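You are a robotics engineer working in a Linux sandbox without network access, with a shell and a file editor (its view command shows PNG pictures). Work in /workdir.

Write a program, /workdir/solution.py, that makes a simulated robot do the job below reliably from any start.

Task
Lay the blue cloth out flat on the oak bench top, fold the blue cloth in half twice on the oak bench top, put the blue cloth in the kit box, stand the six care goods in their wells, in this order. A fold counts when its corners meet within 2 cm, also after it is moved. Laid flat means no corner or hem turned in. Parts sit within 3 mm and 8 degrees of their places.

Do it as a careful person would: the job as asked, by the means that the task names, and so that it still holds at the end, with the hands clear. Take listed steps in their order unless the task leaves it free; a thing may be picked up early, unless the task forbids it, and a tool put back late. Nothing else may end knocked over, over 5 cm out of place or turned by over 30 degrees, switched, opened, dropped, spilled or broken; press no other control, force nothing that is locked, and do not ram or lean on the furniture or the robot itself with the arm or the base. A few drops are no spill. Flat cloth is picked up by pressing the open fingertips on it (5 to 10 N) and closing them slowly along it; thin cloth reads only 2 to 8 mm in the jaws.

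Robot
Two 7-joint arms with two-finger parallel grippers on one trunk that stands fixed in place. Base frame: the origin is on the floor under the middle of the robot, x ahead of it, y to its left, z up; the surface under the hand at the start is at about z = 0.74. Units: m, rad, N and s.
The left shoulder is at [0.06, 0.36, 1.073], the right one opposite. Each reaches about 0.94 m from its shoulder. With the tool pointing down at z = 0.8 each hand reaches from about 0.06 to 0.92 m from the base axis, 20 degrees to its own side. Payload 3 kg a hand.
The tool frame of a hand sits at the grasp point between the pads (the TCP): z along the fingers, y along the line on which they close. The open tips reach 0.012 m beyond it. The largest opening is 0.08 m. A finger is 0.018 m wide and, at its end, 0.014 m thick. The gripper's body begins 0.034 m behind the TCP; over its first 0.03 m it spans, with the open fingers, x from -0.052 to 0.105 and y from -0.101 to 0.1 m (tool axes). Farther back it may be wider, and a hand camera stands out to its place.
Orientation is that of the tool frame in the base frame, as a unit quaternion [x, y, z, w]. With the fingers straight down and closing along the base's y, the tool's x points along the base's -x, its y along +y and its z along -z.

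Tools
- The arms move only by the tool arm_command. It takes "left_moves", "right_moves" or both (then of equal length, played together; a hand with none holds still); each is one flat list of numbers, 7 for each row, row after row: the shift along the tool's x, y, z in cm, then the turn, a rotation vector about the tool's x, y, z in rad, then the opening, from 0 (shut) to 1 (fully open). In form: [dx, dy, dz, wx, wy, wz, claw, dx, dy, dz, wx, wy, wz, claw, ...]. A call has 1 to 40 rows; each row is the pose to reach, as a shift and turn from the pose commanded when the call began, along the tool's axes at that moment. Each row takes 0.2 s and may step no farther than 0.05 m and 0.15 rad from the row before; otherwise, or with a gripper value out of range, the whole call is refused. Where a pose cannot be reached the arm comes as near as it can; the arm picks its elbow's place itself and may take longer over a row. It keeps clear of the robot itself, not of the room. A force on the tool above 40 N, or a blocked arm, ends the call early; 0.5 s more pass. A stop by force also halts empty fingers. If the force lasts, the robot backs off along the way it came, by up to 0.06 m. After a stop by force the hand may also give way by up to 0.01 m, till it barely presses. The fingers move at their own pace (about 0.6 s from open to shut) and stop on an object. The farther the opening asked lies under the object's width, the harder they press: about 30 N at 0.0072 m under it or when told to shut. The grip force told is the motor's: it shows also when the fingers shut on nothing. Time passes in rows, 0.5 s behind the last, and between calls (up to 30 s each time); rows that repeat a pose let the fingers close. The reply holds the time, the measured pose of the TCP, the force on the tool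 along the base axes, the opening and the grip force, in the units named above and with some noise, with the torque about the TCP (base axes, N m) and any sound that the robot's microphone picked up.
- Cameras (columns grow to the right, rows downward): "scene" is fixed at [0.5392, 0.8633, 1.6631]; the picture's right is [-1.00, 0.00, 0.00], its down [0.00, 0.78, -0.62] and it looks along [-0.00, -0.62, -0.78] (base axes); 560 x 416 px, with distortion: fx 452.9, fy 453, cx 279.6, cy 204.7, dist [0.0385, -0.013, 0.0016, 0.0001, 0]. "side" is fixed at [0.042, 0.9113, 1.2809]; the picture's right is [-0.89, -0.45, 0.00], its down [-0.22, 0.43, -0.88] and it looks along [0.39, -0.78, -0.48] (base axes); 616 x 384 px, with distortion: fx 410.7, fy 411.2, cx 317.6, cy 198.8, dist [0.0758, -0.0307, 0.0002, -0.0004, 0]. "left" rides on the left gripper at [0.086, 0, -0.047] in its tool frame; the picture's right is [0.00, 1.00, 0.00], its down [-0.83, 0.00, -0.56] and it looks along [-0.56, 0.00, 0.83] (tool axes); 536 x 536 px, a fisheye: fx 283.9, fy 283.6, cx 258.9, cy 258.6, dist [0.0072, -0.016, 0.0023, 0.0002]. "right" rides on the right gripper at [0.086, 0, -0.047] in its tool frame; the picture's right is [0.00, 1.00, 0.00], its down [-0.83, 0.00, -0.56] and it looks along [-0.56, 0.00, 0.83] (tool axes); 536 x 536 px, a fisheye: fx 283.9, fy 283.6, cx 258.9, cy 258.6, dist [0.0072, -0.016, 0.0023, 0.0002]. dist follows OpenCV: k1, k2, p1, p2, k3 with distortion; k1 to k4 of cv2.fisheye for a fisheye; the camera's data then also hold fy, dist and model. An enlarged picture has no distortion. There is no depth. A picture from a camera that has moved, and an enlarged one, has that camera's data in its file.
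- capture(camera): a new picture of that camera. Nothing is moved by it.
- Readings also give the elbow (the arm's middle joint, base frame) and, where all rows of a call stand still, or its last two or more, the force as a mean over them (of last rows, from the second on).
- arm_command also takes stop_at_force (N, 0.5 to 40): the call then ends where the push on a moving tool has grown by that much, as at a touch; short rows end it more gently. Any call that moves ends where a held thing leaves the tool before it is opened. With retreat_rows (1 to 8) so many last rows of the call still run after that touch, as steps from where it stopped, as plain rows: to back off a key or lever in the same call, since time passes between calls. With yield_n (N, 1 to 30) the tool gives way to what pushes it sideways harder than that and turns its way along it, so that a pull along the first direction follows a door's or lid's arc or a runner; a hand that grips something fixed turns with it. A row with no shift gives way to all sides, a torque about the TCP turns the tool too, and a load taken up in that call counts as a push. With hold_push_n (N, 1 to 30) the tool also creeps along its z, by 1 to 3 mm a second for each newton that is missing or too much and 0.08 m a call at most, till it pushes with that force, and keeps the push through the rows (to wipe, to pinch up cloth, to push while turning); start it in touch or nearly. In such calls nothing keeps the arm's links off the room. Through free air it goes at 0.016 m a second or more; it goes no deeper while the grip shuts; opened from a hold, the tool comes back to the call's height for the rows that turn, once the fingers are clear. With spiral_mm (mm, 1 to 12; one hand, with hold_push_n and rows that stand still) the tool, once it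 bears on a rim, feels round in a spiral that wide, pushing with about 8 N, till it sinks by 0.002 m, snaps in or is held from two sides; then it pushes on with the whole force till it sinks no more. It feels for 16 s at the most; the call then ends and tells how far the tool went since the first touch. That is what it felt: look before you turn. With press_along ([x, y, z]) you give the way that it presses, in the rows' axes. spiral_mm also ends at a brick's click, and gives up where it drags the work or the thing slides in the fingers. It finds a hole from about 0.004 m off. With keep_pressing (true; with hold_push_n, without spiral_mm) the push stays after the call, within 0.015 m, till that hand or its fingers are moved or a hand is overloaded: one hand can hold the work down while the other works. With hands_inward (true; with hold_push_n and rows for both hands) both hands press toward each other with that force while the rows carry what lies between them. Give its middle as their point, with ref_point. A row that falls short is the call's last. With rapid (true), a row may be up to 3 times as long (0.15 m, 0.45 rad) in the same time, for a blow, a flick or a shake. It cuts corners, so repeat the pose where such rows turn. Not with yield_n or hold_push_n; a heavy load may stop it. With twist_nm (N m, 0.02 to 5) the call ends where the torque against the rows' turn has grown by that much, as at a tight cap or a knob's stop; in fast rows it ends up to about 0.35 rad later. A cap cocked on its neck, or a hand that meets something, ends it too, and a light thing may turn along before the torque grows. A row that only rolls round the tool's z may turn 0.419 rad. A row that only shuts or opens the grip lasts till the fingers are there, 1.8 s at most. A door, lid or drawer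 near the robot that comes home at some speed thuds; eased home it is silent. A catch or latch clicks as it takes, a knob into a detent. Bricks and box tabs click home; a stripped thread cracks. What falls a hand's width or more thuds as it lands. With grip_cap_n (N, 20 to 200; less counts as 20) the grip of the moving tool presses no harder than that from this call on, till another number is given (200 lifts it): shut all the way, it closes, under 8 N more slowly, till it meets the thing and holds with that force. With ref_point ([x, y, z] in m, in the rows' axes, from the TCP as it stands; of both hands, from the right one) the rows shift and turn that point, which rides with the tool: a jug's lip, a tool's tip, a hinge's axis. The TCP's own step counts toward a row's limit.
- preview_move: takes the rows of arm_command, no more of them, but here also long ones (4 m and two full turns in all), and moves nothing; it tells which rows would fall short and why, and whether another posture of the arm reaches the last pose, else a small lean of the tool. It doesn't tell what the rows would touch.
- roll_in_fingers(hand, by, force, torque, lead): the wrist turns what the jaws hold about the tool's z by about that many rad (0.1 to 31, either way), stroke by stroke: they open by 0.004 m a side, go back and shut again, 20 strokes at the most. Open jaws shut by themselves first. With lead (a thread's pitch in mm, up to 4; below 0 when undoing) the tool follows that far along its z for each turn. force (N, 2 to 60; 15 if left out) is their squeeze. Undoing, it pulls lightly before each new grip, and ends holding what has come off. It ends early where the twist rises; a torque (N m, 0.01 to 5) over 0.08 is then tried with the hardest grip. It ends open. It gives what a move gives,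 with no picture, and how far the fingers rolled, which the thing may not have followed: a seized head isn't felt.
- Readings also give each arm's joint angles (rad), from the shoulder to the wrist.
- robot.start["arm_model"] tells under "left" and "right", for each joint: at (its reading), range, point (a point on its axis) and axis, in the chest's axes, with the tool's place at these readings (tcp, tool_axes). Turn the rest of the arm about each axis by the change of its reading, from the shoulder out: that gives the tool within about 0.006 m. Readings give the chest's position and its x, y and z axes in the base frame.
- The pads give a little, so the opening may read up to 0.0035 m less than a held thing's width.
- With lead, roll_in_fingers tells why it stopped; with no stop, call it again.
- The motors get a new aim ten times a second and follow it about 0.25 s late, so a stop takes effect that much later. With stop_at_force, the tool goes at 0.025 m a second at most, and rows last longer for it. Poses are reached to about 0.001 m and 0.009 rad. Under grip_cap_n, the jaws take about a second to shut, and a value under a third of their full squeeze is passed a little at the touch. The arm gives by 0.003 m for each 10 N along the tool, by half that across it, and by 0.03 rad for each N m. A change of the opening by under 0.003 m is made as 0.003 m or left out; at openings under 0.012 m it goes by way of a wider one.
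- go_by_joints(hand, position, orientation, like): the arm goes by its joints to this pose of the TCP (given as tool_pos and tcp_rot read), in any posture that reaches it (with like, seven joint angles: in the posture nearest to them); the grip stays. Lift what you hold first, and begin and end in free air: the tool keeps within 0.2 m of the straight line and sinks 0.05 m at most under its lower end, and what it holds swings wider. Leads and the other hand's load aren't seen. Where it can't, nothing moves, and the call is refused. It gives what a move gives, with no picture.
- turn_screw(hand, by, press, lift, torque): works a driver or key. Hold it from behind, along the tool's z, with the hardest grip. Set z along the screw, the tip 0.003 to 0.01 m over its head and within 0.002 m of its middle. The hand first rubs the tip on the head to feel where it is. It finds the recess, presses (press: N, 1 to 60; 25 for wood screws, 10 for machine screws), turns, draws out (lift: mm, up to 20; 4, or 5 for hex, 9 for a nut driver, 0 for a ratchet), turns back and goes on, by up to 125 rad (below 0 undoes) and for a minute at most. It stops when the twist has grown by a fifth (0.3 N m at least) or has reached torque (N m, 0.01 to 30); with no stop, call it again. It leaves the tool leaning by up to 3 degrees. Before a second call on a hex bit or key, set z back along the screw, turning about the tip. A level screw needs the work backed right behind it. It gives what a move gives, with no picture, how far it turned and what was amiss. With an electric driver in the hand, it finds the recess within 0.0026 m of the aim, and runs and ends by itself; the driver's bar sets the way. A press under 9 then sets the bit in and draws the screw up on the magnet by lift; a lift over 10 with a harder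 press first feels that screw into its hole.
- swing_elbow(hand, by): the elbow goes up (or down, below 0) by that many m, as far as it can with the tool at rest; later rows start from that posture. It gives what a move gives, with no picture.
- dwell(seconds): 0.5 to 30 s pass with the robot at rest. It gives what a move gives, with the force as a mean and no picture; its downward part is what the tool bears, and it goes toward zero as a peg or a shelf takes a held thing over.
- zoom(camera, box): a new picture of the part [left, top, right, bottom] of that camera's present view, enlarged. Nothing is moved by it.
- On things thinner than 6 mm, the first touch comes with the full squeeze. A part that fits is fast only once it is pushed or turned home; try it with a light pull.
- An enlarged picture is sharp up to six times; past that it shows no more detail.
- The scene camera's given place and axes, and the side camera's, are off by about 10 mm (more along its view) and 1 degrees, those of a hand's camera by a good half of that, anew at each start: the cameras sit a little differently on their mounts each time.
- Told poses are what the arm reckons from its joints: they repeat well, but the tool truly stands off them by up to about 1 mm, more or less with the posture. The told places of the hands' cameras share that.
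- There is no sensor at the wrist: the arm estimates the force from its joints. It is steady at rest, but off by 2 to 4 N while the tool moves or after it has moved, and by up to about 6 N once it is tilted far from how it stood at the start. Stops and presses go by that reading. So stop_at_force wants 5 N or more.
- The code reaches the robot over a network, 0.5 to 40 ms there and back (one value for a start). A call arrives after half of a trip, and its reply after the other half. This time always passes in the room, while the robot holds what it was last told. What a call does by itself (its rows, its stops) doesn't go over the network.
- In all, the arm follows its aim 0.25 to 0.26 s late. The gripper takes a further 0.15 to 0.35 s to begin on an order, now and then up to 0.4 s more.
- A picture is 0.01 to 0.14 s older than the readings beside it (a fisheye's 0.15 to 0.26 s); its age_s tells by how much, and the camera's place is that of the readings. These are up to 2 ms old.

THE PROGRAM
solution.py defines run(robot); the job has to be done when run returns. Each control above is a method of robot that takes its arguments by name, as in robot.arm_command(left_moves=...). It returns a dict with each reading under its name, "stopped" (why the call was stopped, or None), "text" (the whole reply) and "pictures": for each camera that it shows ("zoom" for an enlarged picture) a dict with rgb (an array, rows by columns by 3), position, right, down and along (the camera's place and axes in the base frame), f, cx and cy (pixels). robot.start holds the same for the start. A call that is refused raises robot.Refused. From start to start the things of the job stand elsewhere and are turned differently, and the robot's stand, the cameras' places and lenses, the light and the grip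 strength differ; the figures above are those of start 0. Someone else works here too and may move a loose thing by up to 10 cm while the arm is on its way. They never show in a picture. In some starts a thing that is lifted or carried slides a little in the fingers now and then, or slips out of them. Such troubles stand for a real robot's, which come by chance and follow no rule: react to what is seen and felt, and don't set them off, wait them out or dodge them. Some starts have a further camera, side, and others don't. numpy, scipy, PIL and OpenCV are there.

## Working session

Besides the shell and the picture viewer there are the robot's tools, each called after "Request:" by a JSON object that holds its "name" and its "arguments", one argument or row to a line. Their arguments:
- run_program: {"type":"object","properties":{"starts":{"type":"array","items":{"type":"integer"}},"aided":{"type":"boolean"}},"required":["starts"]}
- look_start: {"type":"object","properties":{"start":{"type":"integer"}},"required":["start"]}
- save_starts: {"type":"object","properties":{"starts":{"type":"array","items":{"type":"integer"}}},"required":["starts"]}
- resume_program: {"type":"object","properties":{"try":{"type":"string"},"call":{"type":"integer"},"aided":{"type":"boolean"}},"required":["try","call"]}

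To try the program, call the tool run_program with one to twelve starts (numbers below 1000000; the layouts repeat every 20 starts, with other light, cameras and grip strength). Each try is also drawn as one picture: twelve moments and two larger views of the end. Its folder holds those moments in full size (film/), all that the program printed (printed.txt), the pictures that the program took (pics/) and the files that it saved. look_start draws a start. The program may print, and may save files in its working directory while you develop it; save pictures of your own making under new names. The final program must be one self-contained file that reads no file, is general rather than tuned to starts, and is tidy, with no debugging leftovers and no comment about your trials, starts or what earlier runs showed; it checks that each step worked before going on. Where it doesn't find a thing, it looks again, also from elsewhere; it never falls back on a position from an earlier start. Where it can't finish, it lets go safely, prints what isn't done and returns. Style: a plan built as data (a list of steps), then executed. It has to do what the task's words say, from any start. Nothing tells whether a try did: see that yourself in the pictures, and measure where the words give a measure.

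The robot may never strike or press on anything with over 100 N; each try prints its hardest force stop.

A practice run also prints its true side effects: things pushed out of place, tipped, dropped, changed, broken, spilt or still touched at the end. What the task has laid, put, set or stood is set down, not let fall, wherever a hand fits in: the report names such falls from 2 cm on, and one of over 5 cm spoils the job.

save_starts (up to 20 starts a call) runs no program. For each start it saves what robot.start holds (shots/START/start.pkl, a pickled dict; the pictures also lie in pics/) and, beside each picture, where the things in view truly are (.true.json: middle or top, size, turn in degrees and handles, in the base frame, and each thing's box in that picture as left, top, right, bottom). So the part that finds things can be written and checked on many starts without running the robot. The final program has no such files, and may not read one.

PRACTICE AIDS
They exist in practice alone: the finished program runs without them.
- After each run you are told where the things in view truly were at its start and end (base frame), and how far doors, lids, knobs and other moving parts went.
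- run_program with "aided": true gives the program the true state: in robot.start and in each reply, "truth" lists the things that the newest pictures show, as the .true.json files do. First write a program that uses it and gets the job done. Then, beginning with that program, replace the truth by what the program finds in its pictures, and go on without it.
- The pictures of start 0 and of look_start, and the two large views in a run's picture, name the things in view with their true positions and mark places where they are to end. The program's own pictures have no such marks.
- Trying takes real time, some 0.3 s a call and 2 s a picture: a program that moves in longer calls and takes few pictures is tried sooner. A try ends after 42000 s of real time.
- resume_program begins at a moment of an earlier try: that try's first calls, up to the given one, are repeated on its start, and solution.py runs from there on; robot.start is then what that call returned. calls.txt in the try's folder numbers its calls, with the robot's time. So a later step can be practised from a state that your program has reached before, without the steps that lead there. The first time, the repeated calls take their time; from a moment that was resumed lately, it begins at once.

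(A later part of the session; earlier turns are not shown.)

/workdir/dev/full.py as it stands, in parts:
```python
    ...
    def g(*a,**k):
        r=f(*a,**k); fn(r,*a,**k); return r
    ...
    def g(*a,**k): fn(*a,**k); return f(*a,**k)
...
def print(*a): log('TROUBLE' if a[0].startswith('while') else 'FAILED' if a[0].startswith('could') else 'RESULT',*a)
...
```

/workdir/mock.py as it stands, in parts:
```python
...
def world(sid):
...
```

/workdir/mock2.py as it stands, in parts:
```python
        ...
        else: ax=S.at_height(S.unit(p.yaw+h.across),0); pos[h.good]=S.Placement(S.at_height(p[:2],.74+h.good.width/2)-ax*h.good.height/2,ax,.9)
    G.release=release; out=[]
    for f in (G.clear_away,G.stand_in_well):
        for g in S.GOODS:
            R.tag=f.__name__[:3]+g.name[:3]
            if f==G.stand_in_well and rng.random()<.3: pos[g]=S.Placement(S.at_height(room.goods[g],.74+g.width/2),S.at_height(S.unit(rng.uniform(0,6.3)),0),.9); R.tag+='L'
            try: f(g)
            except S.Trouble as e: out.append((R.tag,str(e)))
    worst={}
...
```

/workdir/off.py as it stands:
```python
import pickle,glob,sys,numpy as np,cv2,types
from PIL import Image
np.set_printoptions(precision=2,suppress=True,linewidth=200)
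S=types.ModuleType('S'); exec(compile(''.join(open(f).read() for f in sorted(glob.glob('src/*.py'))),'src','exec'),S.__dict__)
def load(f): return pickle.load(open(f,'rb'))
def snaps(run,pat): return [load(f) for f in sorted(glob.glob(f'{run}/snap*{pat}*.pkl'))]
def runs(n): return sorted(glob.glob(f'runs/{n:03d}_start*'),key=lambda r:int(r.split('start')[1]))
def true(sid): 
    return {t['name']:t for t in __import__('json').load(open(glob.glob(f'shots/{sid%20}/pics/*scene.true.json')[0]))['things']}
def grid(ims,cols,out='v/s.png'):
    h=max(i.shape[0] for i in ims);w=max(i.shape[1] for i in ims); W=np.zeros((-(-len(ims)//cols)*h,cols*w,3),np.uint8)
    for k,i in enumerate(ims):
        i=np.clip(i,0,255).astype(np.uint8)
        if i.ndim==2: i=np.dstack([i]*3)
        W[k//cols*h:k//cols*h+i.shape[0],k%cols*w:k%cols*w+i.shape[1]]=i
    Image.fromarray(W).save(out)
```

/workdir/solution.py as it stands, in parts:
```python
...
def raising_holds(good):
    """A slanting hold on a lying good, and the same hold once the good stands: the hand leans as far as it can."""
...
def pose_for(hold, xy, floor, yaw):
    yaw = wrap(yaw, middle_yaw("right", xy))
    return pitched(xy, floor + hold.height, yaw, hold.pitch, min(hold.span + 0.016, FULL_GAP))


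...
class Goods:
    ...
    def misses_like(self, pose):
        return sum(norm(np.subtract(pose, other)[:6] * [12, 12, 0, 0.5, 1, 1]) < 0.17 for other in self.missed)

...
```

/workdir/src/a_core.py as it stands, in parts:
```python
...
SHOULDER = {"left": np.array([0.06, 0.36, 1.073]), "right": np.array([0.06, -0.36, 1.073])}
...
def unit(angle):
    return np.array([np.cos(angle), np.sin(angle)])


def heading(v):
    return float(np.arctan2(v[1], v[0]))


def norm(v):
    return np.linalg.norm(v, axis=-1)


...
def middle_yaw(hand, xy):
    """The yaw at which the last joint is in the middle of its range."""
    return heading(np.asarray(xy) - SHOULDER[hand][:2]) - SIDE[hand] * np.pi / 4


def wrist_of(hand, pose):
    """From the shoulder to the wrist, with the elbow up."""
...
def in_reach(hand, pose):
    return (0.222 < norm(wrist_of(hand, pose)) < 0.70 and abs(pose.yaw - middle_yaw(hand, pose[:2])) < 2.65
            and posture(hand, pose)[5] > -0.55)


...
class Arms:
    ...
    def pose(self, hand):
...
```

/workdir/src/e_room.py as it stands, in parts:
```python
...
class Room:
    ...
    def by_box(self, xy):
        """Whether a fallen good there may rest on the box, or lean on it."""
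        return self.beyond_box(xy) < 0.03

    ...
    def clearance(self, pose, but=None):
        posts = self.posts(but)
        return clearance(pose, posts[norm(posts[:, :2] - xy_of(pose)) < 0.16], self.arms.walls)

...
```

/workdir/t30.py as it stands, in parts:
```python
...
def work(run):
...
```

```bash
cd /workdir; cat src/g_cloth.py; cat dev/hooks.py dev/res.py dev/full.py
```

```text
# ---------------------------------------------------------------- handling the cloth

TOUCH_Z = BENCH_Z + TIP + 0.006     # of the TCP, just short of pressing on the cloth
PINCH_GAP = 0.044
SWINGS = (0, -0.4, 0.4, -0.8, 0.8)


class Cloth:
    """Looks at the cloth, pinches it and lets it go."""

    def __init__(self, arms, room):
        self.arms, self.room = arms, room
        self.shape = None
        self.shunned = []           # hands and places at which a pinch has just failed

    def outline_in(self, view, grain=0.001):
        room = self.room
        low, high = room.edges[[0, 2]] + 0.003, room.edges[[1, 3]] - 0.003
        plan = view.plan(low, high, BENCH_Z + 0.002, grain)
        blue = ((warmth(plan) < -0.02) & (plan[..., 1] > plan[..., 0])).astype(np.uint8)
        box = room.bay + turned([(-0.11, -0.11), (-0.11, 0.11), (0.22, 0.11), (0.22, -0.11)], room.box_heading())
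        in_box = cv2.fillConvexPoly(np.zeros_like(blue), np.int32((box - low)[:, ::-1] / grain), 1)
        blue &= (in_box == 0) | (plan[..., 1] > 1.28 * plan[..., 0] + 3)
        found = outlines(cv2.morphologyEx(blue, cv2.MORPH_OPEN, np.ones((3, 3))), low, grain)
        outline, area = max(found, key=lambda f: f[1], default=(None, 0.0))
        return Shape(outline) if area > 0.004 else None

    def aside(self, hand):
        """Where a hand waits while the other one works on the cloth."""
        return Pose(0.58, self.room.work[1] + 0.44 * SIDE[hand], 0.96, -SIDE[hand] * np.pi / 2)

    def see(self, around=None):
        """Finds the cloth's outline from above; looks from elsewhere if it is not under the camera."""
        work = self.room.work
        if around is None:
            around = work if self.shape else work + [0, 0.15]
        for shift in ((0, 0), (0, 0.25), (0, -0.25), (0.15, 0.1), (-0.1, 0.1)):
            above = {h: view_pose(h, around - [0, 0.02 * SIDE[h]], -SIDE[h] * np.pi / 2, 0.38, 0.45) for h in HANDS}
            hand, other = sorted(HANDS, key=lambda h: norm(camera_place(above[h])[:2] - around) + 0.015 * SIDE[h])
            self.shape = self.outline_in(self.arms.look_from(hand, {other: self.aside(other), hand: above[hand]}))
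            if self.shape and norm(self.shape.middle - around) < 0.13:
                return self.shape
            around = self.shape.middle if self.shape else work + shift
        raise Trouble("the cloth is not to be seen")

    def pinch_poses(self, hand, xy, ridge, gap, swings=(0,)):
        """Poses that pinch up a ridge of about this heading at xy, the plainest first, with their cost."""
        middle, options = middle_yaw(hand, xy), []
        cramped = 4 * max(0.42 - norm(xy - SHOULDER[hand][:2]), 0.0)
        shunned = any(h == hand and norm(xy - place) < 0.01 for h, place in self.shunned)
        for flip, swing, pitch in product((0, np.pi), swings, (0, -0.15, 0.15, -0.3, 0.3, 0.45)):
            pose = pitched(xy, TOUCH_Z, wrap(ridge + flip + swing, middle), pitch, gap)
            if in_reach(hand, pose) and self.room.clearance(pose) > 0.004 and not shunned:
                options.append((cramped + 0.5 * abs(swing) + abs(pitch) + 0.03 * abs(pose.yaw - middle), pose))
        return sorted(options)

    def pinch_one(self, hand, *spot):
        options = self.pinch_poses(hand, *spot)
        if not options:
            raise Trouble(f"the {hand} hand cannot reach the cloth")
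        return {hand: options[0][1]}

    def pinch_pair(self, spots, swings=(0,), turn=0.0):
        """The cost of poses for both hands that leave room between the arms, and the poses (None if there are none)."""
        options = [[(cost, pose, arm_balls(hand, pose)) for cost, pose in self.pinch_poses(hand, *spot, swings)
                    if abs(pose.yaw + turn - middle_yaw(hand, self.room.work + [0, 0.12 * SIDE[hand]])) < 2.3]
                   for hand, spot in zip(HANDS, spots)]
        for left, right in sorted(product(*options), key=lambda pair: pair[0][0] + pair[1][0]):
            if room_between(left[2], right[2]) > 0.029:
                return left[0] + right[0], dict(left=left[1], right=right[1])
        return np.inf, None

    def come_down(self, poses):
        """Brings the fingertips to just over the cloth, two hands from outside; an idle hand steps aside."""
        if not poses:
            raise Trouble("the hands cannot both reach the cloth")
        arms = self.arms
        self.shunned += [(h, xy_of(p)) for h, p in poses.items()]
        ways = {h: arms.route(h, self.aside(h)) for h in HANDS}
        for hand, pose in poses.items():
            outside, above = (within_reach(hand, shifted(pose, by, 0.09)) for by in (apart(poses, hand), (0, 0)))
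            ways[hand] = arms.route(hand, outside._replace(z=CLEAR_Z)) + [above, pose._replace(z=pose.z + 0.012)]
        arms.go(ways)
        arms.go({h: [p] for h, p in poses.items()}, step=0.012)

    def pinch(self, poses, drifts=None, force=7):
        """Presses the open fingertips on the cloth and shuts them slowly, drifting so that no hem is strained."""
        arms = self.arms
        self.come_down(poses)
        arms.move({h: [shifted(p, drifts[h] * k if drifts else (0, 0))._replace(gap=p.gap * (1 - k))
                       for k in np.linspace(0, 1, 9)] for h, p in poses.items()}, lead=3, rest=6, hold_push_n=force)
        self.lift(poses, 0.03)
        self.check_hold(poses)

    def gather(self, poses):
        """Pushes up an arch of cloth and shuts the fingers on it once they are off the bench, so that it stays upright."""
        arms = self.arms
        self.come_down(poses)
        arms.move({h: [p] for h, p in poses.items()}, rest=5, hold_push_n=20)
        arms.move({h: [p._replace(z=arms.pose(h).z, gap=gap) for gap in np.linspace(p.gap, 0.028, 4)]
                   for h, p in poses.items()}, lead=2, rest=5, hold_push_n=20)
        self.lift(poses, 0.016, step=0.006, rest=1)
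        arms.set_gap(poses, 0.0)
        self.check_hold(poses)

    def lift(self, hands, height, **options):
        self.arms.move({h: [shifted(self.arms.pose(h), (0, 0), height)] for h in hands}, **options)

    def check_hold(self, hands):
        if min(map(self.arms.gap, hands)) < 0.0007:
            raise Trouble("the cloth is not in the fingers")
        self.shunned = []

    def press_and_slide(self, slides, gap):
        """Presses lightly on the cloth while the hands slide and the fingers open to this gap; then lifts them."""
        arms = self.arms
        poses = {h: arms.pose(h) for h in slides}
        arms.move({h: [shifted(p, slides[h] * k)._replace(gap=p.gap + (gap - p.gap) * k) for k in np.linspace(0, 1, 6)]
                   for h, p in poses.items()}, lead=3, rest=2, hold_push_n=5)
        self.rise(slides)
        self.shunned = []

    def rise(self, hands):
        poses = {h: self.arms.pose(h) for h in hands}
        self.arms.go({h: [within_reach(h, shifted(p, by, dz)) for by, dz in (((0, 0), 0.05), (apart(poses, h), 0.09))]
                      for h, p in poses.items()}, step=0.025)

    def carry(self, poses, stations, width=None):
        """The ways of one hand, or of two as a pair, through stations (middle, height over the bench, turn so far)."""
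        ways = {hand: [] for hand in poses}
        for (middle, height, turn), (hand, pose) in product(stations, poses.items()):
            offset = xy_of(pose) - middle_of(poses)
            xy = middle + turned(offset * width / 2 / norm(offset) if width else offset, turn)
            moved = Pose(*xy, BENCH_Z + height, pose.yaw + turn, *turned(pose[4:6], turn), 0.0)
            ways[hand].append(within_reach(hand, moved))
        return ways

    def let_go(self):
        """Lowers the cloth if it hangs from a hand, opens the fingers and takes the hands away."""
        arms = self.arms
        holding = [h for h in HANDS if arms.asked_gap[h] == 0 and arms.gap(h) > 0.0007]
        if holding:
            arms.move({h: [within_reach(h, arms.pose(h)._replace(z=min(arms.pose(h).z, BENCH_Z + 0.05)))] for h in holding})
            arms.set_gap(holding, 0.04)
        arms.part_hands()


def middle_of(poses):
    return np.mean([xy_of(pose) for pose in poses.values()], axis=0)


def apart(poses, hand):
    """A step away from the other hand, if there is one: the longer, the closer they are."""
    offset = xy_of(poses[hand]) - middle_of(poses)
    return (len(poses) - 1) * np.clip(0.15 - norm(offset), 0.02, 0.09) * unit(heading(offset))


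# ---------------------------------------------------------------- spreading the cloth

class Spreader:
    """Works on the cloth until it lies flat."""

    def __init__(self, cloth):
        self.cloth, self.arms, self.room = cloth, cloth.arms, cloth.room
        self.strokes = []           # their directions, since the cloth was last laid down
        self.held = []              # the places at which it was let go then
        self.largest = 0.0          # the share of its area that has shown at best
        self.stalls = 0             # how often in a row that has not grown

    def spread(self, rounds=40):
        self.strokes, self.held, self.largest, self.stalls = [], [], 0.0, 0
        for done in range(rounds):
            try:
                shape = self.cloth.see()
                if len(self.strokes) >= 2 and shape.is_flat(0.011 + 0.0004 * min(done, 15)):
                    return
                if shape.is_nearly_square() and len(self.strokes) < (4 if shape.share > 0.89 else 2):
                    self.smooth(shape)
                else:
                    self.rehang(shape)
            except Trouble as trouble:
                print("while spreading the cloth:", trouble)
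                self.cloth.let_go()
        raise Trouble("the cloth does not lie flat")

    def rehang(self, shape):
        """Hangs the cloth by two corners and lays it down; where that has not helped, it takes other holds."""
        self.stalls = 0 if shape.share > self.largest + 0.04 else self.stalls + 1
        self.largest, self.strokes = max(self.largest, shape.share), []
        square, doubled = shape.is_nearly_square(), shape.share < 0.65
        over = square and shape.share > 0.88 and max(tip.short for tip in shape.tips()) > BLUNT
        stuck = self.stalls >= (4 if shape.share < 0.7 else 9)
        poses = not stuck and self.best_pair(shape, self.held if square or self.stalls > doubled else [],
                                             deep=doubled and self.stalls % 2)
        if poses:
            self.stretch_and_lay(shape, poses, over)
            self.held = [xy_of(self.arms.pose(hand)) for hand in HANDS]
        else:
            self.largest, self.stalls, self.held = 0.0, 0, []
            self.tow(shape, aloft=stuck)

    def best_pair(self, shape, shunned, deep):
        """The poses for the two vertices that are most worth holding, or None."""
        dislike = 0.9 + 0.25 * max(self.stalls - 1, 0)
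        pairs = [(pair_merit(shape, a, b) - dislike * sum(norm(v.xy - xy) < 0.08 for v in (a, b) for xy in shunned), a, b)
                 for a, b in permutations(shape.vertices, 2)
                 if norm(a.xy - b.xy) > 0.13 and abs(wrap(heading(a.xy - b.xy) - np.pi / 2)) < (1.62 if shunned else 1.45)]
        best = (max((pair[0] for pair in pairs), default=0) - 1.5 - dislike * len(shunned), None)
        for merit, a, b in sorted(pairs, key=lambda pair: -pair[0]):
            if merit < best[0]:
                break
            spots = [spot_at(a, deep), spot_at(b, deep)]
            turn = wrap(np.pi / 2 - heading(spots[0][0] - spots[1][0]))
            cost, poses = self.cloth.pinch_pair(spots, SWINGS, turn)
            best = max(best, (merit - 0.5 * cost - 0.2 * abs(turn), poses), key=lambda option: option[0])
        return best[1]

    def tow(self, shape, aloft):
        """Drags the cloth to the work square; from the box's side, or if it is there already, it goes through the air."""
        cloth, work = self.cloth, self.room.work
        way = work - shape.middle
        hand = "right" if way[1] > 0.12 else "left"
        aloft = aloft or hand == "right" or norm(way) < 0.05
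        ahead = shape.points[np.argmax((shape.points - shape.middle) @ way
                                       - 3 * np.abs(cross(shape.points - shape.middle, way)))]
        xy = shape.middle + (0.6 if aloft or shape.share > 0.4 else 0.1) * (ahead - shape.middle)
        poses = cloth.pinch_one(hand, xy, heading(way), 0.05, (0, -0.5, 0.5, -1.0, 1.0))
        cloth.pinch(poses)
        if aloft:
            stations = [(xy, 0.30, 0), (work + [0.13, 0], 0.28, 0), (work - [0.11, 0], 0.03, 0)]
        else:
            stations = [(xy + way, 0.045, 0), (xy + way, 0.03, 0)]
        self.arms.go(cloth.carry(poses, stations), within=0.04)
        self.arms.set_gap([hand], 0.05)

    def stretch_and_lay(self, shape, poses, over):
        """Hangs the cloth from both hands, draws it taut and lays it down behind them, the other way up if `over`."""
        arms, cloth = self.arms, self.cloth
        across = xy_of(poses["left"]) - xy_of(poses["right"])
        turn = wrap(np.pi / 2 - heading(across))
        way = np.array([np.sign(cross(across, shape.middle - middle_of(poses))) * (-1 if over else 1), 0])
        give = {h: SIDE[h] * PINCH_GAP / 2 * abs(cross(unit(p.yaw), across)) / norm(across) for h, p in poses.items()}
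        cloth.pinch(poses, {h: -give[h] * across / norm(across) * (norm(across) > 0.2) for h in HANDS})
        middle, end = middle_of(poses), self.room.work + way * (CLOTH_SIDE / 2 - 0.03)
        start = np.minimum(end - 0.33 * way + [0, 0.02], 0.80)
        arms.go(cloth.carry(poses, [(middle + (start - middle) * k ** 2, 0.10 + 0.21 * k ** 0.5, turn * k)
                                    for k in np.linspace(0.1, 1, 5)], arms.span()), within=0.04)
        arms.move(cloth.carry(poses, [(start, 0.31, turn)], 0.35), step=0.005, stop_at_force=6)
        end[1] += max(0.0, arms.span() - 0.25) * 0.7
        slope = ((0, 0.29), (0.35, 0.235), (0.92, 0.035), (1, 0.03 if over else TOUCH_Z - BENCH_Z))
        arms.go(cloth.carry(poses, [(start + (end - start) * k, height, turn) for k, height in slope], arms.span()),
                step=0.035)
        if over:
            arms.set_gap(HANDS, PINCH_GAP)
            cloth.rise(HANDS)
        else:
            cloth.press_and_slide({h: 0.015 * way + [0, give[h]] for h in HANDS}, PINCH_GAP)

    def smooth(self, shape):
        """Strokes two opposite tips outward, presses them down and draws their diagonal straight."""
        def need(ends):
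            across = ends[0].xy - ends[1].xy
            again = sum(abs(across @ way) > 0.3 for way in self.strokes)
            return max(end.short for end in ends) - 0.2 * norm(across) - again * (0.012 + (len(self.strokes) == 1))

        tips = [Tip(tip.xy - tip.short * tip.outward, tip.outward, tip.short) if tip.short > BLUNT
                else Tip(corner.xy, tip.outward, 0.0) for tip, corner in zip(shape.tips(), shape.corners)]
< truncated lines 270-278 >
...008)
        slack = max(CLOTH_SIDE * np.sqrt(2) - norm(across) - sum(end.short for end in ends.values()), 0.0)
        self.cloth.press_and_slide({h: outward[h] * min(slack / 2 + 0.003 + 1.5 * ends[h].short, 0.045) for h in HANDS}, 0.0)


def spot_at(vertex, deep):
    """Where to pinch a vertex of the outline, the heading of the ridge, and the opening. A deep pinch takes one layer."""
    inset = 0.055 if deep else np.clip(0.027 / np.tan(vertex.angle / 2), 0.02, 0.035)
    return vertex.xy + inset * unit(vertex.inward), vertex.inward, PINCH_GAP


# ---------------------------------------------------------------- folding the cloth and putting it away

SCOOP_GAP = 0.034
SCOOP_DEPTH = 0.022             # of the finger that stands on the pack, from the pack's edge
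TO_THE_RIGHT = np.array([0.0, -1.0])


def scoop_spot(shape, facing):
    """Where open fingers stand astride the pack's edge that faces this way, and that edge's own outward direction."""
    a, b = sorted((corner.xy for corner in shape.corners), key=lambda xy: xy @ facing)[2:]
    middle, way = (a + b) / 2, unit(wrap(heading(a - b) + np.pi / 2, heading(facing), np.pi))
    edge = shape.points[np.abs(cross(shape.points - middle, way)) < 0.01]
    return middle + way * (((edge - middle) @ way).max() - SCOOP_DEPTH + SCOOP_GAP / 2), way


class Folder:
    """Folds the flat cloth twice and draws it into the box."""

    def __init__(self, cloth):
        self.cloth, self.arms, self.room = cloth, cloth.arms, cloth.room

    def hang_and_lay(self, poses, lifts, turn, end, way, sweep, height):
        """Lifts the cloth by a fold until both halves hang, and lays them down together, the fold leading."""
        arms, cloth = self.arms, self.cloth
        start = end - way * sweep
        arms.go(cloth.carry(poses, [*lifts, (start, 0.17, turn)]), step=0.025, rest=2)
        cloth.check_hold(poses)
        arms.go(cloth.carry(poses, [(start, height, turn), (end - 0.13 * way, 0.105, turn),
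                                    (end - 0.015 * way, 0.03, turn), (end, 0.021, turn)]), step=0.025)

    def fold_first(self):
        """Pinches the middle line near both hems and lays the halves down towards the robot."""
        arms, cloth, work, way = self.arms, self.cloth, self.room.work, unit(np.pi)
        centre, lines = cloth.shape.middle_lines()
        line = max(lines, key=lambda line: abs(line[1]))
        line = line * np.sign(line[1]) * (1 - PINCH_GAP / norm(line))
        poses = cloth.pinch_pair([(centre + SIDE[h] * line / 2, heading(line), PINCH_GAP) for h in HANDS])[1]
        cloth.pinch(poses)
        self.hang_and_lay(poses, [(centre, 0.17, 0)], np.pi / 2 - heading(line), work + 0.085 * way, way, 0.26, 0.15)
        arms.set_gap(poses, 0.03)
        arms.go({h: [within_reach(h, shifted(arms.pose(h), way * 0.03, 0.02))] for h in poses}, step=0.02)
        cloth.rise(poses)
        if not cloth.see(work).is_oblong(CLOTH_SIDE / 2, CLOTH_SIDE, 0.012):
            raise Trouble("the halves do not lie on each other")

    def lay_pack(self, poses, lifts, turn, sweep):
        """Lays what the left hand holds down beside the box, the fold towards it, and looks at it."""
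        cloth, bay = self.cloth, self.room.bay
        end = np.array([bay[0], max(bay[1] + BAY_SIDE / 2 + 0.08, 0.0)])
        self.hang_and_lay(poses, lifts, turn, end, TO_THE_RIGHT, sweep, 0.16)
        self.arms.set_gap(poses, 0.02)
        cloth.rise(poses)
        if not cloth.see(end - 0.06 * TO_THE_RIGHT).is_oblong(CLOTH_SIDE / 2, CLOTH_SIDE / 2, 0.022):
            raise Trouble("the quarters do not lie on each other")

    def fold_second(self):
        """Gathers both plies at the middle of the oblong and lays its halves down together."""
        cloth = self.cloth
        centre, lines = cloth.shape.middle_lines()
        ridge = wrap(heading(min(lines, key=norm)), 0, np.pi)
        poses = cloth.pinch_one("left", centre, ridge, FULL_GAP)
        cloth.gather(poses)
        self.lay_pack(poses, [(centre, 0.17, 0)], -ridge, 0.29)

    def scoop(self, hand, pose, way):
        poses = {hand: shifted(pose, (0, 0), 0.004)}
        self.cloth.pinch(poses, {hand: -way * SCOOP_GAP / 2}, force=6)
        return poses

    def neaten(self, turns=5):
        """Hangs the pack by its fold and lays it down the other way up, until its plies are in line."""
        cloth = self.cloth
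        for done in range(turns):
            xy, way = scoop_spot(cloth.shape, TO_THE_RIGHT)
            pose = cloth.pinch_one("left", xy, heading(way) + np.pi / 2, SCOOP_GAP)["left"]
            yaw = wrap(pose.yaw + np.pi + heading(TO_THE_RIGHT) - heading(way), middle_yaw("left", xy))
            self.lay_pack(self.scoop("left", pose, way), [(xy - 0.05 * way, 0.10, 0), (xy - 0.10 * way, 0.17, 0)],
                          yaw - pose.yaw, 0.26)
            if cloth.shape.is_oblong(CLOTH_SIDE / 2, CLOTH_SIDE / 2, 0.006 + 0.0004 * done):
                return
        raise Trouble("the corners do not meet")

    def stow(self):
        """Scoops up the pack's fold with the right hand and draws the pack over the rim into the box."""
        arms, cloth, room = self.arms, self.cloth, self.room
        room.look_at_box()
        into = unit(room.box_heading())
        xy, way = scoop_spot(cloth.shape, into)
        turn = wrap(heading(into) - heading(way))
        stations = [(xy + 0.015 * way, 0.055, 0)] + [
            (room.bay + into * along, height, turn)
            for along, height in ((-0.11, 0.067), (-0.02, 0.067), (0.045, 0.028), (0.062, 0.023))]
        options = [(min(room.goods_clearance(p) for p in cloth.carry({"right": pose}, stations)["right"]), cost, pose)
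                   for cost, pose in cloth.pinch_poses("right", xy, heading(way) + np.pi / 2, SCOOP_GAP)]
        if not options:
            raise Trouble("the right hand cannot reach the pack")
        poses = self.scoop("right", min(options, key=lambda option: option[1] - 50 * min(option[0], 0.015))[2], way)
        arms.go(cloth.carry(poses, stations), step=0.02)
        arms.set_gap(poses, 0.024)
        cloth.rise(poses)
        room.look_at_box()
        self.check_stowed()

    def check_stowed(self, within=0.012):
        room = self.room
        shape = self.cloth.see(room.bay)
        if np.abs(turned(shape.points - room.bay, -room.box_heading())).max() > BAY_SIDE / 2:
            raise Trouble("the cloth is not inside the box")
        if not shape.is_oblong(CLOTH_SIDE / 2, CLOTH_SIDE / 2, within):
            raise Trouble("the cloth has not stayed folded")

# ================= development hooks
import time as _time, pickle as _pickle
_T0=_time.time(); _N=[0,0]; _ARMS=[None]; TAG=['']
def log(*a):
    with open('log.txt','a') as f, np.printoptions(precision=4,suppress=True,linewidth=200): print(*a,file=f)
def truth(name):
    for t in _ARMS[0].readings.get('truth') or []:
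        if t['name']==name: return t
_TR={}
_call=Arms.call
def _logged(self,control,**kw):
    _ARMS[0]=self
    try: r=_call(self,control,**kw)
    except Trouble as e:
        log('REFUSED',control,e); raise
    _N[0]+=1
    for t in r.get('truth') or []: _TR[t['name']]=t
    if control in('capture','zoom'):
        _N[1]+=1; cam=kw['camera']; c=truth('blue cloth')
        _pickle.dump({'pic':r['pictures'][cam if control=='capture' else 'zoom'],'cloth':c,'mount':self.mount.get(cam),'truth':r.get('truth'),'st':{k:v for k,v in self.readings.items() if k not in('pictures','text','truth')}},open(f'snap{_N[1]:03d}_{TAG[0]}_{cam}.pkl','wb'))
        log(f'#{_N[0]} snap{_N[1]} {cam} {TAG[0]}',(c.get('own_corners'),c.get('lies_open'),c.get('top_z')) if c else '')
    else:
        hs=[h for h in HANDS if h+'_moves' in kw or kw.get('hand')==h]
        n=max([len(kw.get(h+'_moves',[]))//7 for h in HANDS])
        msg=f"#{_N[0]} {control if control!='arm_command' else ''} n={n} {({k:v for k,v in kw.items() if 'moves' not in k and k not in('like','position','orientation','press_along')}) or ''} real={_time.time()-_T0:.0f} clk={r.get('clock')}"
        if control=='preview_move': msg+=' '+r['text']
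        else:
            for h in hs: msg+=f" {h[0].upper()}={np.round(self.pose(h)[:6],4).tolist()} F={r.get(h+'_force')} o={r.get(h+'_opening')} g={r.get(h+'_gripper_force')} e={r.get(h+'_elbow')[1]} q3={r.get(h+'_joint angles')[2]}"
            if r.get('stopped'): msg+=' STOP '+str(r['stopped'])[:200]
            extra=[l for l in r['text'].split('\n') if any(w in l for w in('short','reach','sound','heard','limit','left the')) and not r.get('stopped')]
            if extra: msg+='\nTEXT '+' | '.join(extra)[:400]
        log(msg)
    return r
Arms.call=_logged
_STARTS={(0.6581,0.2306):0,(0.4804,0.0669):1,(0.483,0.0473):2,(0.5956,0.2632):3,(0.676,0.1743):4,(0.5148,0.1834):5,(0.4802,0.0689):6,(0.5914,0.1984):7,(0.4807,0.2654):8,(0.5423,0.1109):9,(0.6035,0.1539):10,(0.6719,0.0375):11,(0.5235,0.2892):12,(0.5981,0.2269):13,(0.5152,0.0684):14,(0.603,0.1384):15,(0.4085,-0.0387):16,(0.4698,0.2728):17,(0.6165,0.19):18,(0.4077,0.0501):19}
def start_id(robot):
    p=np.array(robot.start['left_tool_pos'][:2]); return min(_STARTS.items(),key=lambda kv:np.linalg.norm(p-kv[0]))[1]
def thing(robot,name):
    return [t for t in robot.start['truth'] if t['name']==name][0]

def report(tag,s=None):
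    t=_TR['blue cloth']; c=np.array(t['own_corners'])
    log('SHAPE',tag,*(('area',round(s.area/CLOTH_SIDE**2,3),'frame',np.int32(norm(np.array(s.sides))*1000),'miss',int(s.missing*1000),*((np.int32(s.spans(1)*1000),np.int32(s.spans(2)[:2]*1000)) if s.is_nearly_square() else ())) if s else ()),'| open',t['lies_open'],'top',t['top_z'],np.int32([1000*norm(c[i]-c[j]) for i,j in((0,1),(1,2),(2,3),(3,0),(0,2),(1,3))]),np.int32(np.round((c-c.mean(0))[:,:2]*1000)).tolist())
def rebuild(robot,base,gaps=None):
    import glob,re
    a=Arms(robot); room=Room(a); d=f'/workdir/runs/{base}'
    for h in HANDS: a.mount[h]=_pickle.load(open(sorted(glob.glob(f'{d}/snap*see*_{h}.pkl'))[-1],'rb'))['mount']
    l=[l for l in open(d+'/log.txt') if l.startswith('edges')][0]; v=np.array(list(map(float,re.findall(r'-?\d+\.\d*',l))))
    room.edges,room.bay,room.work=v[:4],v[4:6],v[6:8]; a.walls=(v[1]+.005,v[2]-.005)
    room.wells={g:room.bay+[0,-.145] for g in GOODS}
    for f in sorted(glob.glob(f'{d}/snap*.pkl')):
        for t in _pickle.load(open(f,'rb'))['truth'] or []: _TR[t['name']]=t
    room.goods={g:np.array(_TR[g.name]['centre'][:2]) for g in GOODS}
    C=Cloth(a,room); C.shape=True
    a.asked_gap={h:a.gap(h) if a.gap(h)>.01 else 0.0 for h in HANDS}
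    return a,room,C
def variant():
    import fcntl
    with open('/workdir/queue.txt','r+') as f:
        fcntl.flock(f,fcntl.LOCK_EX); L=f.read().strip().split('\n'); f.seek(0); f.truncate(); f.write('\n'.join(L[1:]))
    log('VARIANT',L[0]); return eval('dict('+L[0]+')')
import sys as _sys
V={}
def minutes(): return (_time.time()-_T0)/60
def after(owner,name,fn):
    f=getattr(owner,name) if owner else globals()[name]
    def g(*a,**k):
        r=f(*a,**k); fn(r,*a,**k); return r
    setattr(owner,name,g) if owner else globals().__setitem__(name,g)
def before(owner,name,fn):
    f=getattr(owner,name)
    def g(*a,**k): fn(*a,**k); return f(*a,**k)
    setattr(owner,name,g)
def found(good,p):
    t=_TR.get(good.name)
    if t: log('found',good.name,'stands' if stands(p) else 'lies','fit',round(p.fit,2),'err',np.round((middle_of_good(good,p)-t['centre'])*1000,1),'tilt',t.get('tilt'),round(np.degrees(np.arccos(p.axis[2]))),'yaw',t.get('yaw'),round(np.degrees(heading(p.axis))))
_K=[0]; _ACT=['']
def _seen(s,*a,**k):
    who=_sys._getframe(2).f_code.co_name; up=_sys._getframe(3).f_code.co_name
    tag={'fold_first':'f1','check_stowed':'box','lay_pack':'f2' if up=='fold_second' else 'turn'}.get(who)
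    if not tag: tag=_K[0]; _K[0]+=1
    if 'blue cloth' in _TR: report(tag,s)
after(Cloth,'see',_seen)
after(Room,'survey',lambda r,s:log('edges',s.edges,'bay',s.bay,'work',s.work))
after(None,'locate',lambda r,v,g,*a:found(g,r))
after(None,'fit_slide',lambda r,v,g,f:log('slide',round((r.foot-f)[2]*1000),'fit',round(r.fit,2)))
after(Room,'follow_box',lambda r,*a,**k:log('follow',r))
after(None,'fit_level',lambda r,s,p:_sys._getframe(2).f_code.co_name=='hover_over' and found(s[0].good,r))
before(Goods,'grip',lambda s,pl,p,h:log('pick',h.good.name,np.array(p[:6]),h[1:]))
before(Goods,'release',lambda s:log('release',np.array(s.arms.pose('right')[:3])))
before(Cloth,'check_hold',lambda s,hs:log('hold',{h:s.arms.gap(h) for h in hs}))
before(Spreader,'smooth',lambda s,sh:_ACT.__setitem__(0,'SMOOTH '+str([round(t.short*1000) for t in sh.tips()])))
before(Spreader,'tow',lambda s,sh,aloft:_ACT.__setitem__(0,f'TOW {aloft}'))
before(Spreader,'stretch_and_lay',lambda s,sh,p,o:_ACT.__setitem__(0,f'LAY {o} {s.stalls}'))
def _down(s,poses): log(_ACT[0] or 'DOWN',[np.array(p[:4]) for p in (poses or {}).values()]); _ACT[0]=''
before(Cloth,'come_down',_down)
def print(*a): log('TROUBLE' if a[0].startswith('while') else 'FAILED' if a[0].startswith('could') else 'RESULT',*a)
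class Late(Exception): pass
def _late(*a):
    if minutes()>V.get('limit',85): raise Late
before(Spreader,'rehang',_late); before(Spreader,'smooth',_late)
_oblong=Shape.is_oblong; _TURNS=[0]
def _ob(self,a,b,w):
    if _sys._getframe(1).f_code.co_name=='neaten':
        log('NEAT',_oblong(self,a,b,w))
        if _sys._getframe(1).f_locals['done']+1<V.get('turns',1): return False
    return _oblong(self,a,b,w)
Shape.is_oblong=_ob
def traced(plan):
    def act(step):
        log('STEP',step.name,'call',_N[0]); TAG[0]='see_'+'-'.join(step.name.split()[:3:2]+step.name.split()[-1:]); step.action()
    return [s._replace(action=partial(act,s)) for s in plan]
def topple(a,room,G,C,seed):
    R='right'; rng=np.random.default_rng(seed)
    s=C.see(); poses=C.pinch_one('left',s.middle,0.,.05,(0,.5,-.5,1,-1)); C.pinch(poses); a.go(C.carry(poses,[(s.middle,.2,0),(room.work+[0,.38],.1,0),(room.work+[0,.38],.04,0)])); a.set_gap(['left'],.05)
    for k,g in enumerate(GOODS):
        TAG[0]='top'
        try:
            G.pick(g,G.find(g)); p=a.pose(R); xy=xy_of(p)+(room.wells[g]-xy_of(p))*rng.uniform(.2,1.1); xy[0]=max(xy[0],room.edges[0]+.15)
            a.reach(within_reach(R,pitched(xy,.85,p.yaw,.5,0.))); a.set_gap([R],.07); a.call('dwell',seconds=2); a.look(R); log('LYING',_TR[g.name])
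        except Trouble as e: log('TOPPLE',e)
def run(robot):
    V.update(variant()); a=Arms(robot); plan=make_plan(a); room=plan[0].action.__self__; G=plan[-2].action.__self__; C=plan[7].action.__self__.cloth; plan=traced(plan)
    try:
        if V.get('topple'): execute(plan[:1]); topple(a,room,G,C,V['topple']); log('UNDONE',execute(plan[-8:-1]))
        else: log('UNDONE',execute(plan))
    except Late: log('LATE')
    a.travel({h:parked(h) for h in HANDS}); a.call('capture',camera='scene')
    for g in GOODS: t=_TR[g.name]; log('END',g.name,t['centre'],t.get('tilt'),np.round((t['centre'][:2]-room.wells[g])*1000))
    report('end')
```

```bash
cd /workdir; cat mock.py | head -70; python3 - <<'E'
from mock import *
for sid in range(20):
    R,a,room=world(sid); print(sid,room.edges.round(2),room.bay.round(2),room.work.round(2),len(room.bystanders))
E
```

```text
from off import *
from scipy.spatial.transform import Rotation as Rot
S.log=lambda *a:None; S.report=lambda *a:None; S.hang=lambda *a:None; S.V={'pair':1,'force':9}
class Robot:
    class Refused(Exception): pass
    def __init__(s):
        s.start={}; s.bad=[]; s.rows=0; s.near={}
        for h in S.HANDS:
            p=S.parked(h); s.start.update({h+'_tool_pos':list(p[:3]),h+'_tcp_rot':[0,1,0,0],h+'_opening':.08,h+'_force':[0,0,0],h+'_joint angles':[0]*7})
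        s.st=dict(s.start)
    def go_by_joints(s,hand,position,orientation,like):
        s.st.update({hand+'_tool_pos':position,hand+'_tcp_rot':orientation}); s.joints=getattr(s,'joints',0)+1; return dict(s.st,stopped=None)
    def arm_command(s,**k):
        H=[h for h in S.HANDS if h+'_moves' in k]; R={h:Rot.from_quat(s.st[h+'_tcp_rot']) for h in H}; p={h:np.array(s.st[h+'_tool_pos']) for h in H}
        r={h:np.array(k[h+'_moves']).reshape(-1,7) for h in H}
        for h in H:
            z=np.r_[np.zeros((1,7)),r[h]]; Q=Rot.from_rotvec(z[:,3:6]); assert len(r[h])<=40 and S.norm(np.diff(z[:,:3],axis=0)).max()<=5 and (Q[:-1].inv()*Q[1:]).magnitude().max()<=.15
        for i in range(1 if 'stop_at_force' in k else len(r[H[0]])):
            for h in H:
                q=r[h][i]
                s.st.update({h+'_tool_pos':list(p[h]+R[h].apply(q[:3]/100)),h+'_tcp_rot':(R[h]*Rot.from_rotvec(q[3:6])).as_quat().tolist(),h+'_opening':max(q[6]*.08,.002)})
                s.arms.readings.update(s.st); P=s.arms.pose(h); w=S.norm(S.wrist_of(h,P))
                if not S.in_reach(h,P): s.bad.append((s.tag,h,np.round(P[:4],2).tolist(),round(w,3)))
            s.near[s.tag]=min(s.near.get(s.tag,1),S.room_between(*[S.arm_balls(h,s.arms.pose(h)) for h in S.HANDS]))
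        return dict(s.st,stopped=None)
def rect(c,a,b,ang=0,cut=0):
    P=[(-a/2,-b/2),(a/2,-b/2)]+([(a/2,b/2-cut),(a/2-cut,b/2)] if cut else [(a/2,b/2)])+[(-a/2,b/2)]
    return S.Shape(S.turned(np.array(P),ang)+c)
def world(sid):
    T=true(sid); R=Robot(); a=S.Arms(R); R.arms=a; room=S.Room(a); b=np.array(T['oak bench top'].get('top',T['oak bench top'].get('centre'))[:2])
    room.edges=np.array([b[0]-.35,b[0]+.35,b[1]-.6,b[1]+.6]); a.walls=(room.edges[1]+.005,room.edges[2]-.005); a.look=lambda h:None
    room.bay=np.array([room.edges[0]+.263,room.edges[2]+.42]); room.wells={g:room.bay+[0,-.145] for g in S.GOODS}
    room.work=np.array([max(room.edges[0]+.04+.1425,.55),max(room.bay[1]+.091+.055+.1425,.08)])
    room.goods={g:np.array(T[g.name]['centre'][:2]) for g in S.GOODS if g.name in T}
    room.moved=[g for g,xy in room.goods.items() if room.in_cloths_way(xy)]
    for g in room.moved: del room.goods[g]
    room.look_at_box=lambda:None
    return R,a,room
if __name__=='__main__':
  for sid in range(20):
    try: R,a,room=world(sid)
    except KeyError as e: print(sid,'no',e); continue
    C=S.Cloth(a,room); Sp=S.Spreader(C); F=S.Folder(C); w=room.work; nxt=[None]; C.outline_in=lambda v:nxt[0]
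    mid=np.array([max(w[0],.6),w[1]+.02]); W=rect(w,.28,.28); PK=np.array([room.bay[0],max(room.bay[1]+.171,0)+.06])
    ops=[('see',C.see,W),('sm1',lambda:(Sp.smooth(rect(w,.275,.275)),C.see()),W),('sm2',lambda:(Sp.smooth(rect(w,.275,.275,0,.02)),C.see()),W),('flip',lambda:(Sp.rehang(rect(w,.28,.28,0,.02)),C.see()),W),('lay',lambda:(Sp.rehang(rect(w,.22,.28,3.1,.04)),C.see()),W),
         ('lay2',lambda:(Sp.rehang(rect(w,.22,.28,3.1,.04)),C.see()),W),('towbox',lambda:(Sp.tow(rect(room.bay,.14,.14),0),C.see()),W),('towmid',lambda:(Sp.tow(rect(w,.14,.14),0),C.see()),W),
         ('f1',lambda:(setattr(C,'shape',rect(w,.283,.283,.05)),F.fold_first()),rect(w,.144,.286,-.05)),('f2',F.fold_second,rect(PK,.146,.146,.05)),('neat',F.neaten,rect(PK,.146,.146,-.05)),('stow',F.stow,rect(room.bay,.146,.146))]
    out=[]
    for tag,f,n in ops:
        R.tag=tag; nxt[0]=n
        try: f()
        except S.Trouble as e: out.append((tag,str(e)))
    worst={}
    for t,h,p,wd in R.bad: worst[t,h]=(p,wd)
    print(sid,room.bay,w,len(room.moved),out,worst,{k:round(v,3) for k,v in R.near.items() if v<.028})
0 [ 0.34  1.04 -0.64  0.56] [ 0.6  -0.22] [0.55 0.08] 0
1 [ 0.39  1.09 -0.74  0.46] [ 0.65 -0.32] [0.57 0.08] 0
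2 [ 0.24  0.94 -0.69  0.51] [ 0.5  -0.27] [0.55 0.08] 0
3 [ 0.34  1.04 -0.59  0.61] [ 0.6  -0.17] [0.55 0.12] 0
4 [ 0.39  1.09 -0.69  0.51] [ 0.65 -0.27] [0.57 0.08] 0
5 [ 0.29  0.99 -0.54  0.66] [ 0.55 -0.12] [0.55 0.17] 0
6 [ 0.24  0.94 -0.69  0.51] [ 0.5  -0.27] [0.55 0.08] 0
7 [ 0.24  0.94 -0.69  0.51] [ 0.5  -0.27] [0.55 0.08] 0
8 [ 0.19  0.89 -0.54  0.66] [ 0.45 -0.12] [0.55 0.17] 0
9 [ 0.29  0.99 -0.69  0.51] [ 0.55 -0.27] [0.55 0.08] 0
10 [ 0.39  1.09 -0.74  0.46] [ 0.65 -0.32] [0.57 0.08] 0
11 [ 0.29  0.99 -0.74  0.46] [ 0.55 -0.32] [0.55 0.08] 0
12 [ 0.44  1.14 -0.59  0.61] [ 0.7  -0.17] [0.62 0.12] 0
13 [ 0.44  1.14 -0.64  0.56] [ 0.7  -0.22] [0.62 0.08] 0
14 [ 0.34  1.04 -0.69  0.51] [ 0.6  -0.27] [0.55 0.08] 0
15 [ 0.44  1.14 -0.64  0.56] [ 0.7  -0.22] [0.62 0.08] 0
16 [ 0.29  0.99 -0.79  0.41] [ 0.55 -0.37] [0.55 0.08] 0
17 [ 0.29  0.99 -0.54  0.66] [ 0.55 -0.12] [0.55 0.17] 0
18 [ 0.34  1.04 -0.59  0.61] [ 0.6  -0.17] [0.55 0.12] 0
19 [ 0.29  0.99 -0.69  0.51] [ 0.55 -0.27] [0.55 0.08] 0
```

```bash
cd /workdir; sed -e 's/except S.Trouble as e: out.append((R.tag,str(e)))/except S.Trouble as e: out.append((R.tag,str(e))); DBG and traceback.print_exc()/' -e 's/^for sid in range(20):/import sys; DBG=len(sys.argv)>1\nfor sid in (map(int,sys.argv[1:]) if DBG else range(20)):\n    rng=np.random.default_rng(sid)/' -i mock2.py; (time python3 mock2.py) 2>&1 | cut -c1-300
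```

```text
0 10 14 5 [('stagreL', 'the green silk reel does not stay upright')] {} {}
1 0 10 6 [] {} {}
2 0 16 6 [] {('stapinL', 'right'): ([0.29, -0.18, 0.88, 1.88], np.float64(0.22))} {}
3 14 13 6 [] {} {}
4 0 10 6 [] {} {}
5 8 9 6 [] {} {}
6 0 7 6 [] {('stagre', 'right'): ([0.36, -0.29, 0.88, 0.52], np.float64(0.221)), ('stapur', 'right'): ([0.29, -0.49, 0.85, -0.44], np.float64(0.221))} {}
7 0 12 6 [] {('stapin', 'right'): ([0.32, -0.32, 0.88, 0.04], np.float64(0.22)), ('stagre', 'right'): ([0.3, -0.25, 0.88, 0.51], np.float64(0.221))} {}
8 4 8 6 [] {('stapin', 'right'): ([0.29, -0.19, 0.88, 0.72], np.float64(0.22))} {}
9 0 10 6 [] {} {}
10 0 13 6 [] {} {}
11 0 13 6 [] {} {}
12 21 16 6 [] {('stapinL', 'right'): ([0.84, -0.27, 0.9, 0.19], np.float64(0.7))} {}
13 11 9 6 [] {} {}
14 0 7 6 [] {} {}
15 11 11 6 [] {} {}
16 0 10 6 [] {} {}
17 7 8 5 [('stagreL', 'there is no free spot in reach')] {} {}
18 9 9 6 [] {} {}
19 0 8 6 [] {('statea', 'right'): ([0.34, -0.33, 0.88, 0.18], np.float64(0.219))} {}

real	1m44.022s
user	1m43.821s
sys	0m0.188s
```

```bash
cd /workdir; cat > t37.py <<'E'
import re,sys
src=open('mock2.py').read()
src=src.replace("G.release=release; out=[]","""G.release=release; out=[]
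    ru=G.raise_up
    def raise_up(g,pl):
        ly,up=S.raising_holds(g); xy=(pl.foot+up.height*pl.axis)[:2]; pose=S.pose_for(ly,xy,.74,S.heading(pl.axis)); o=S.unit(S.heading(xy-S.SHOULDER['right'][:2]))
        print(g.name,xy.round(3),'r',S.norm(xy-S.SHOULDER['right'][:2]).round(3),'bybox',room.by_box(xy),'dot',round(pl.axis[:2]@o,2),'reach',S.in_reach('right',pose),S.in_reach('right',pose._replace(z=.9)),'wrist',S.norm(S.wrist_of('right',pose)).round(3),'yaw',round(pose.yaw-S.middle_yaw('right',xy),2),'clear',round(room.clearance(pose,but=g),4),G.misses_like(pose)); ru(g,pl); print('   hold',G.hold[1:])
    G.raise_up=raise_up""")
exec(src)
E
python3 t37.py 0 17 2>&1 | cut -c1-250
```

```text
Traceback (most recent call last):
  File "<string>", line 30, in <module>
  File "src", line 1261, in stand_in_well
S.Trouble: the green silk reel does not stay upright
green silk reel [ 0.52 -0.5 ] r 0.476 bybox False dot 0.85 reach True True wrist 0.576 yaw -0.23 clear -0.0029 0
   hold (0.025, 0.0145, 0, 0.0)
green silk reel [ 0.75 -0.06] r 0.75 bybox False dot -0.79 reach True True wrist 0.595 yaw 1.7 clear -0.0015 0
   hold (0.025, 0.0145, 0, 3.141592653589793)
green silk reel [ 0.75 -0.06] r 0.749 bybox False dot -0.87 reach True True wrist 0.588 yaw 1.85 clear -0.005 0
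   hold (0.025, 0.0145, 0, 3.141592653589793)
green silk reel [ 0.75 -0.06] r 0.749 bybox False dot -0.87 reach True True wrist 0.588 yaw 1.85 clear -0.005 0
   hold (0.025, 0.0145, 0, 3.141592653589793)
green silk reel [ 0.75 -0.06] r 0.749 bybox False dot -0.87 reach True True wrist 0.588 yaw 1.85 clear -0.005 0
   hold (0.025, 0.0145, 0, 3.141592653589793)
purple pearl vial [ 0.39 -0.24] r 0.354 bybox False dot 0.05 reach True True wrist 0.347 yaw -2.3 clear 0.0015 0
   hold (0.016, 0.0145, 0, 3.141592653589793)
purple pearl vial [0.69 0.04] r 0.745 bybox False dot -0.79 reach True True wrist 0.593 yaw 1.69 clear 0.0015 0
   hold (0.016, np.float64(0.04357067242409808), np.float64(0.689577448190849), None)
0 10 14 5 [('stagreL', 'the green silk reel does not stay upright')] {} {}
Traceback (most recent call last):
  File "<string>", line 30, in <module>
  File "src", line 1255, in stand_in_well
  File "<string>", line 24, in raise_up
  File "src", line 1199, in raise_up
  File "src", line 1184, in set_in_the_open
S.Trouble: there is no free spot in reach
green silk reel [ 0.35 -0.45] r 0.307 bybox False dot -0.78 reach False False wrist 0.233 yaw 3.04 clear -0.0211 0
yellow wax stick [ 0.49 -0.35] r 0.428 bybox True dot -0.75 reach False True wrist 0.317 yaw 1.63 clear -0.0037 0
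   hold (0.02, 0.0145, 0, 3.141592653589793)
yellow wax stick [ 0.76 -0.1 ] r 0.749 bybox False dot -0.87 reach True True wrist 0.589 yaw 1.85 clear 0.0015 0
   hold (0.02, np.float64(0.040121319605383135), np.float64(0.6561853521590509), None)
17 7 8 5 [('stagreL', 'there is no free spot in reach')] {} {}
```

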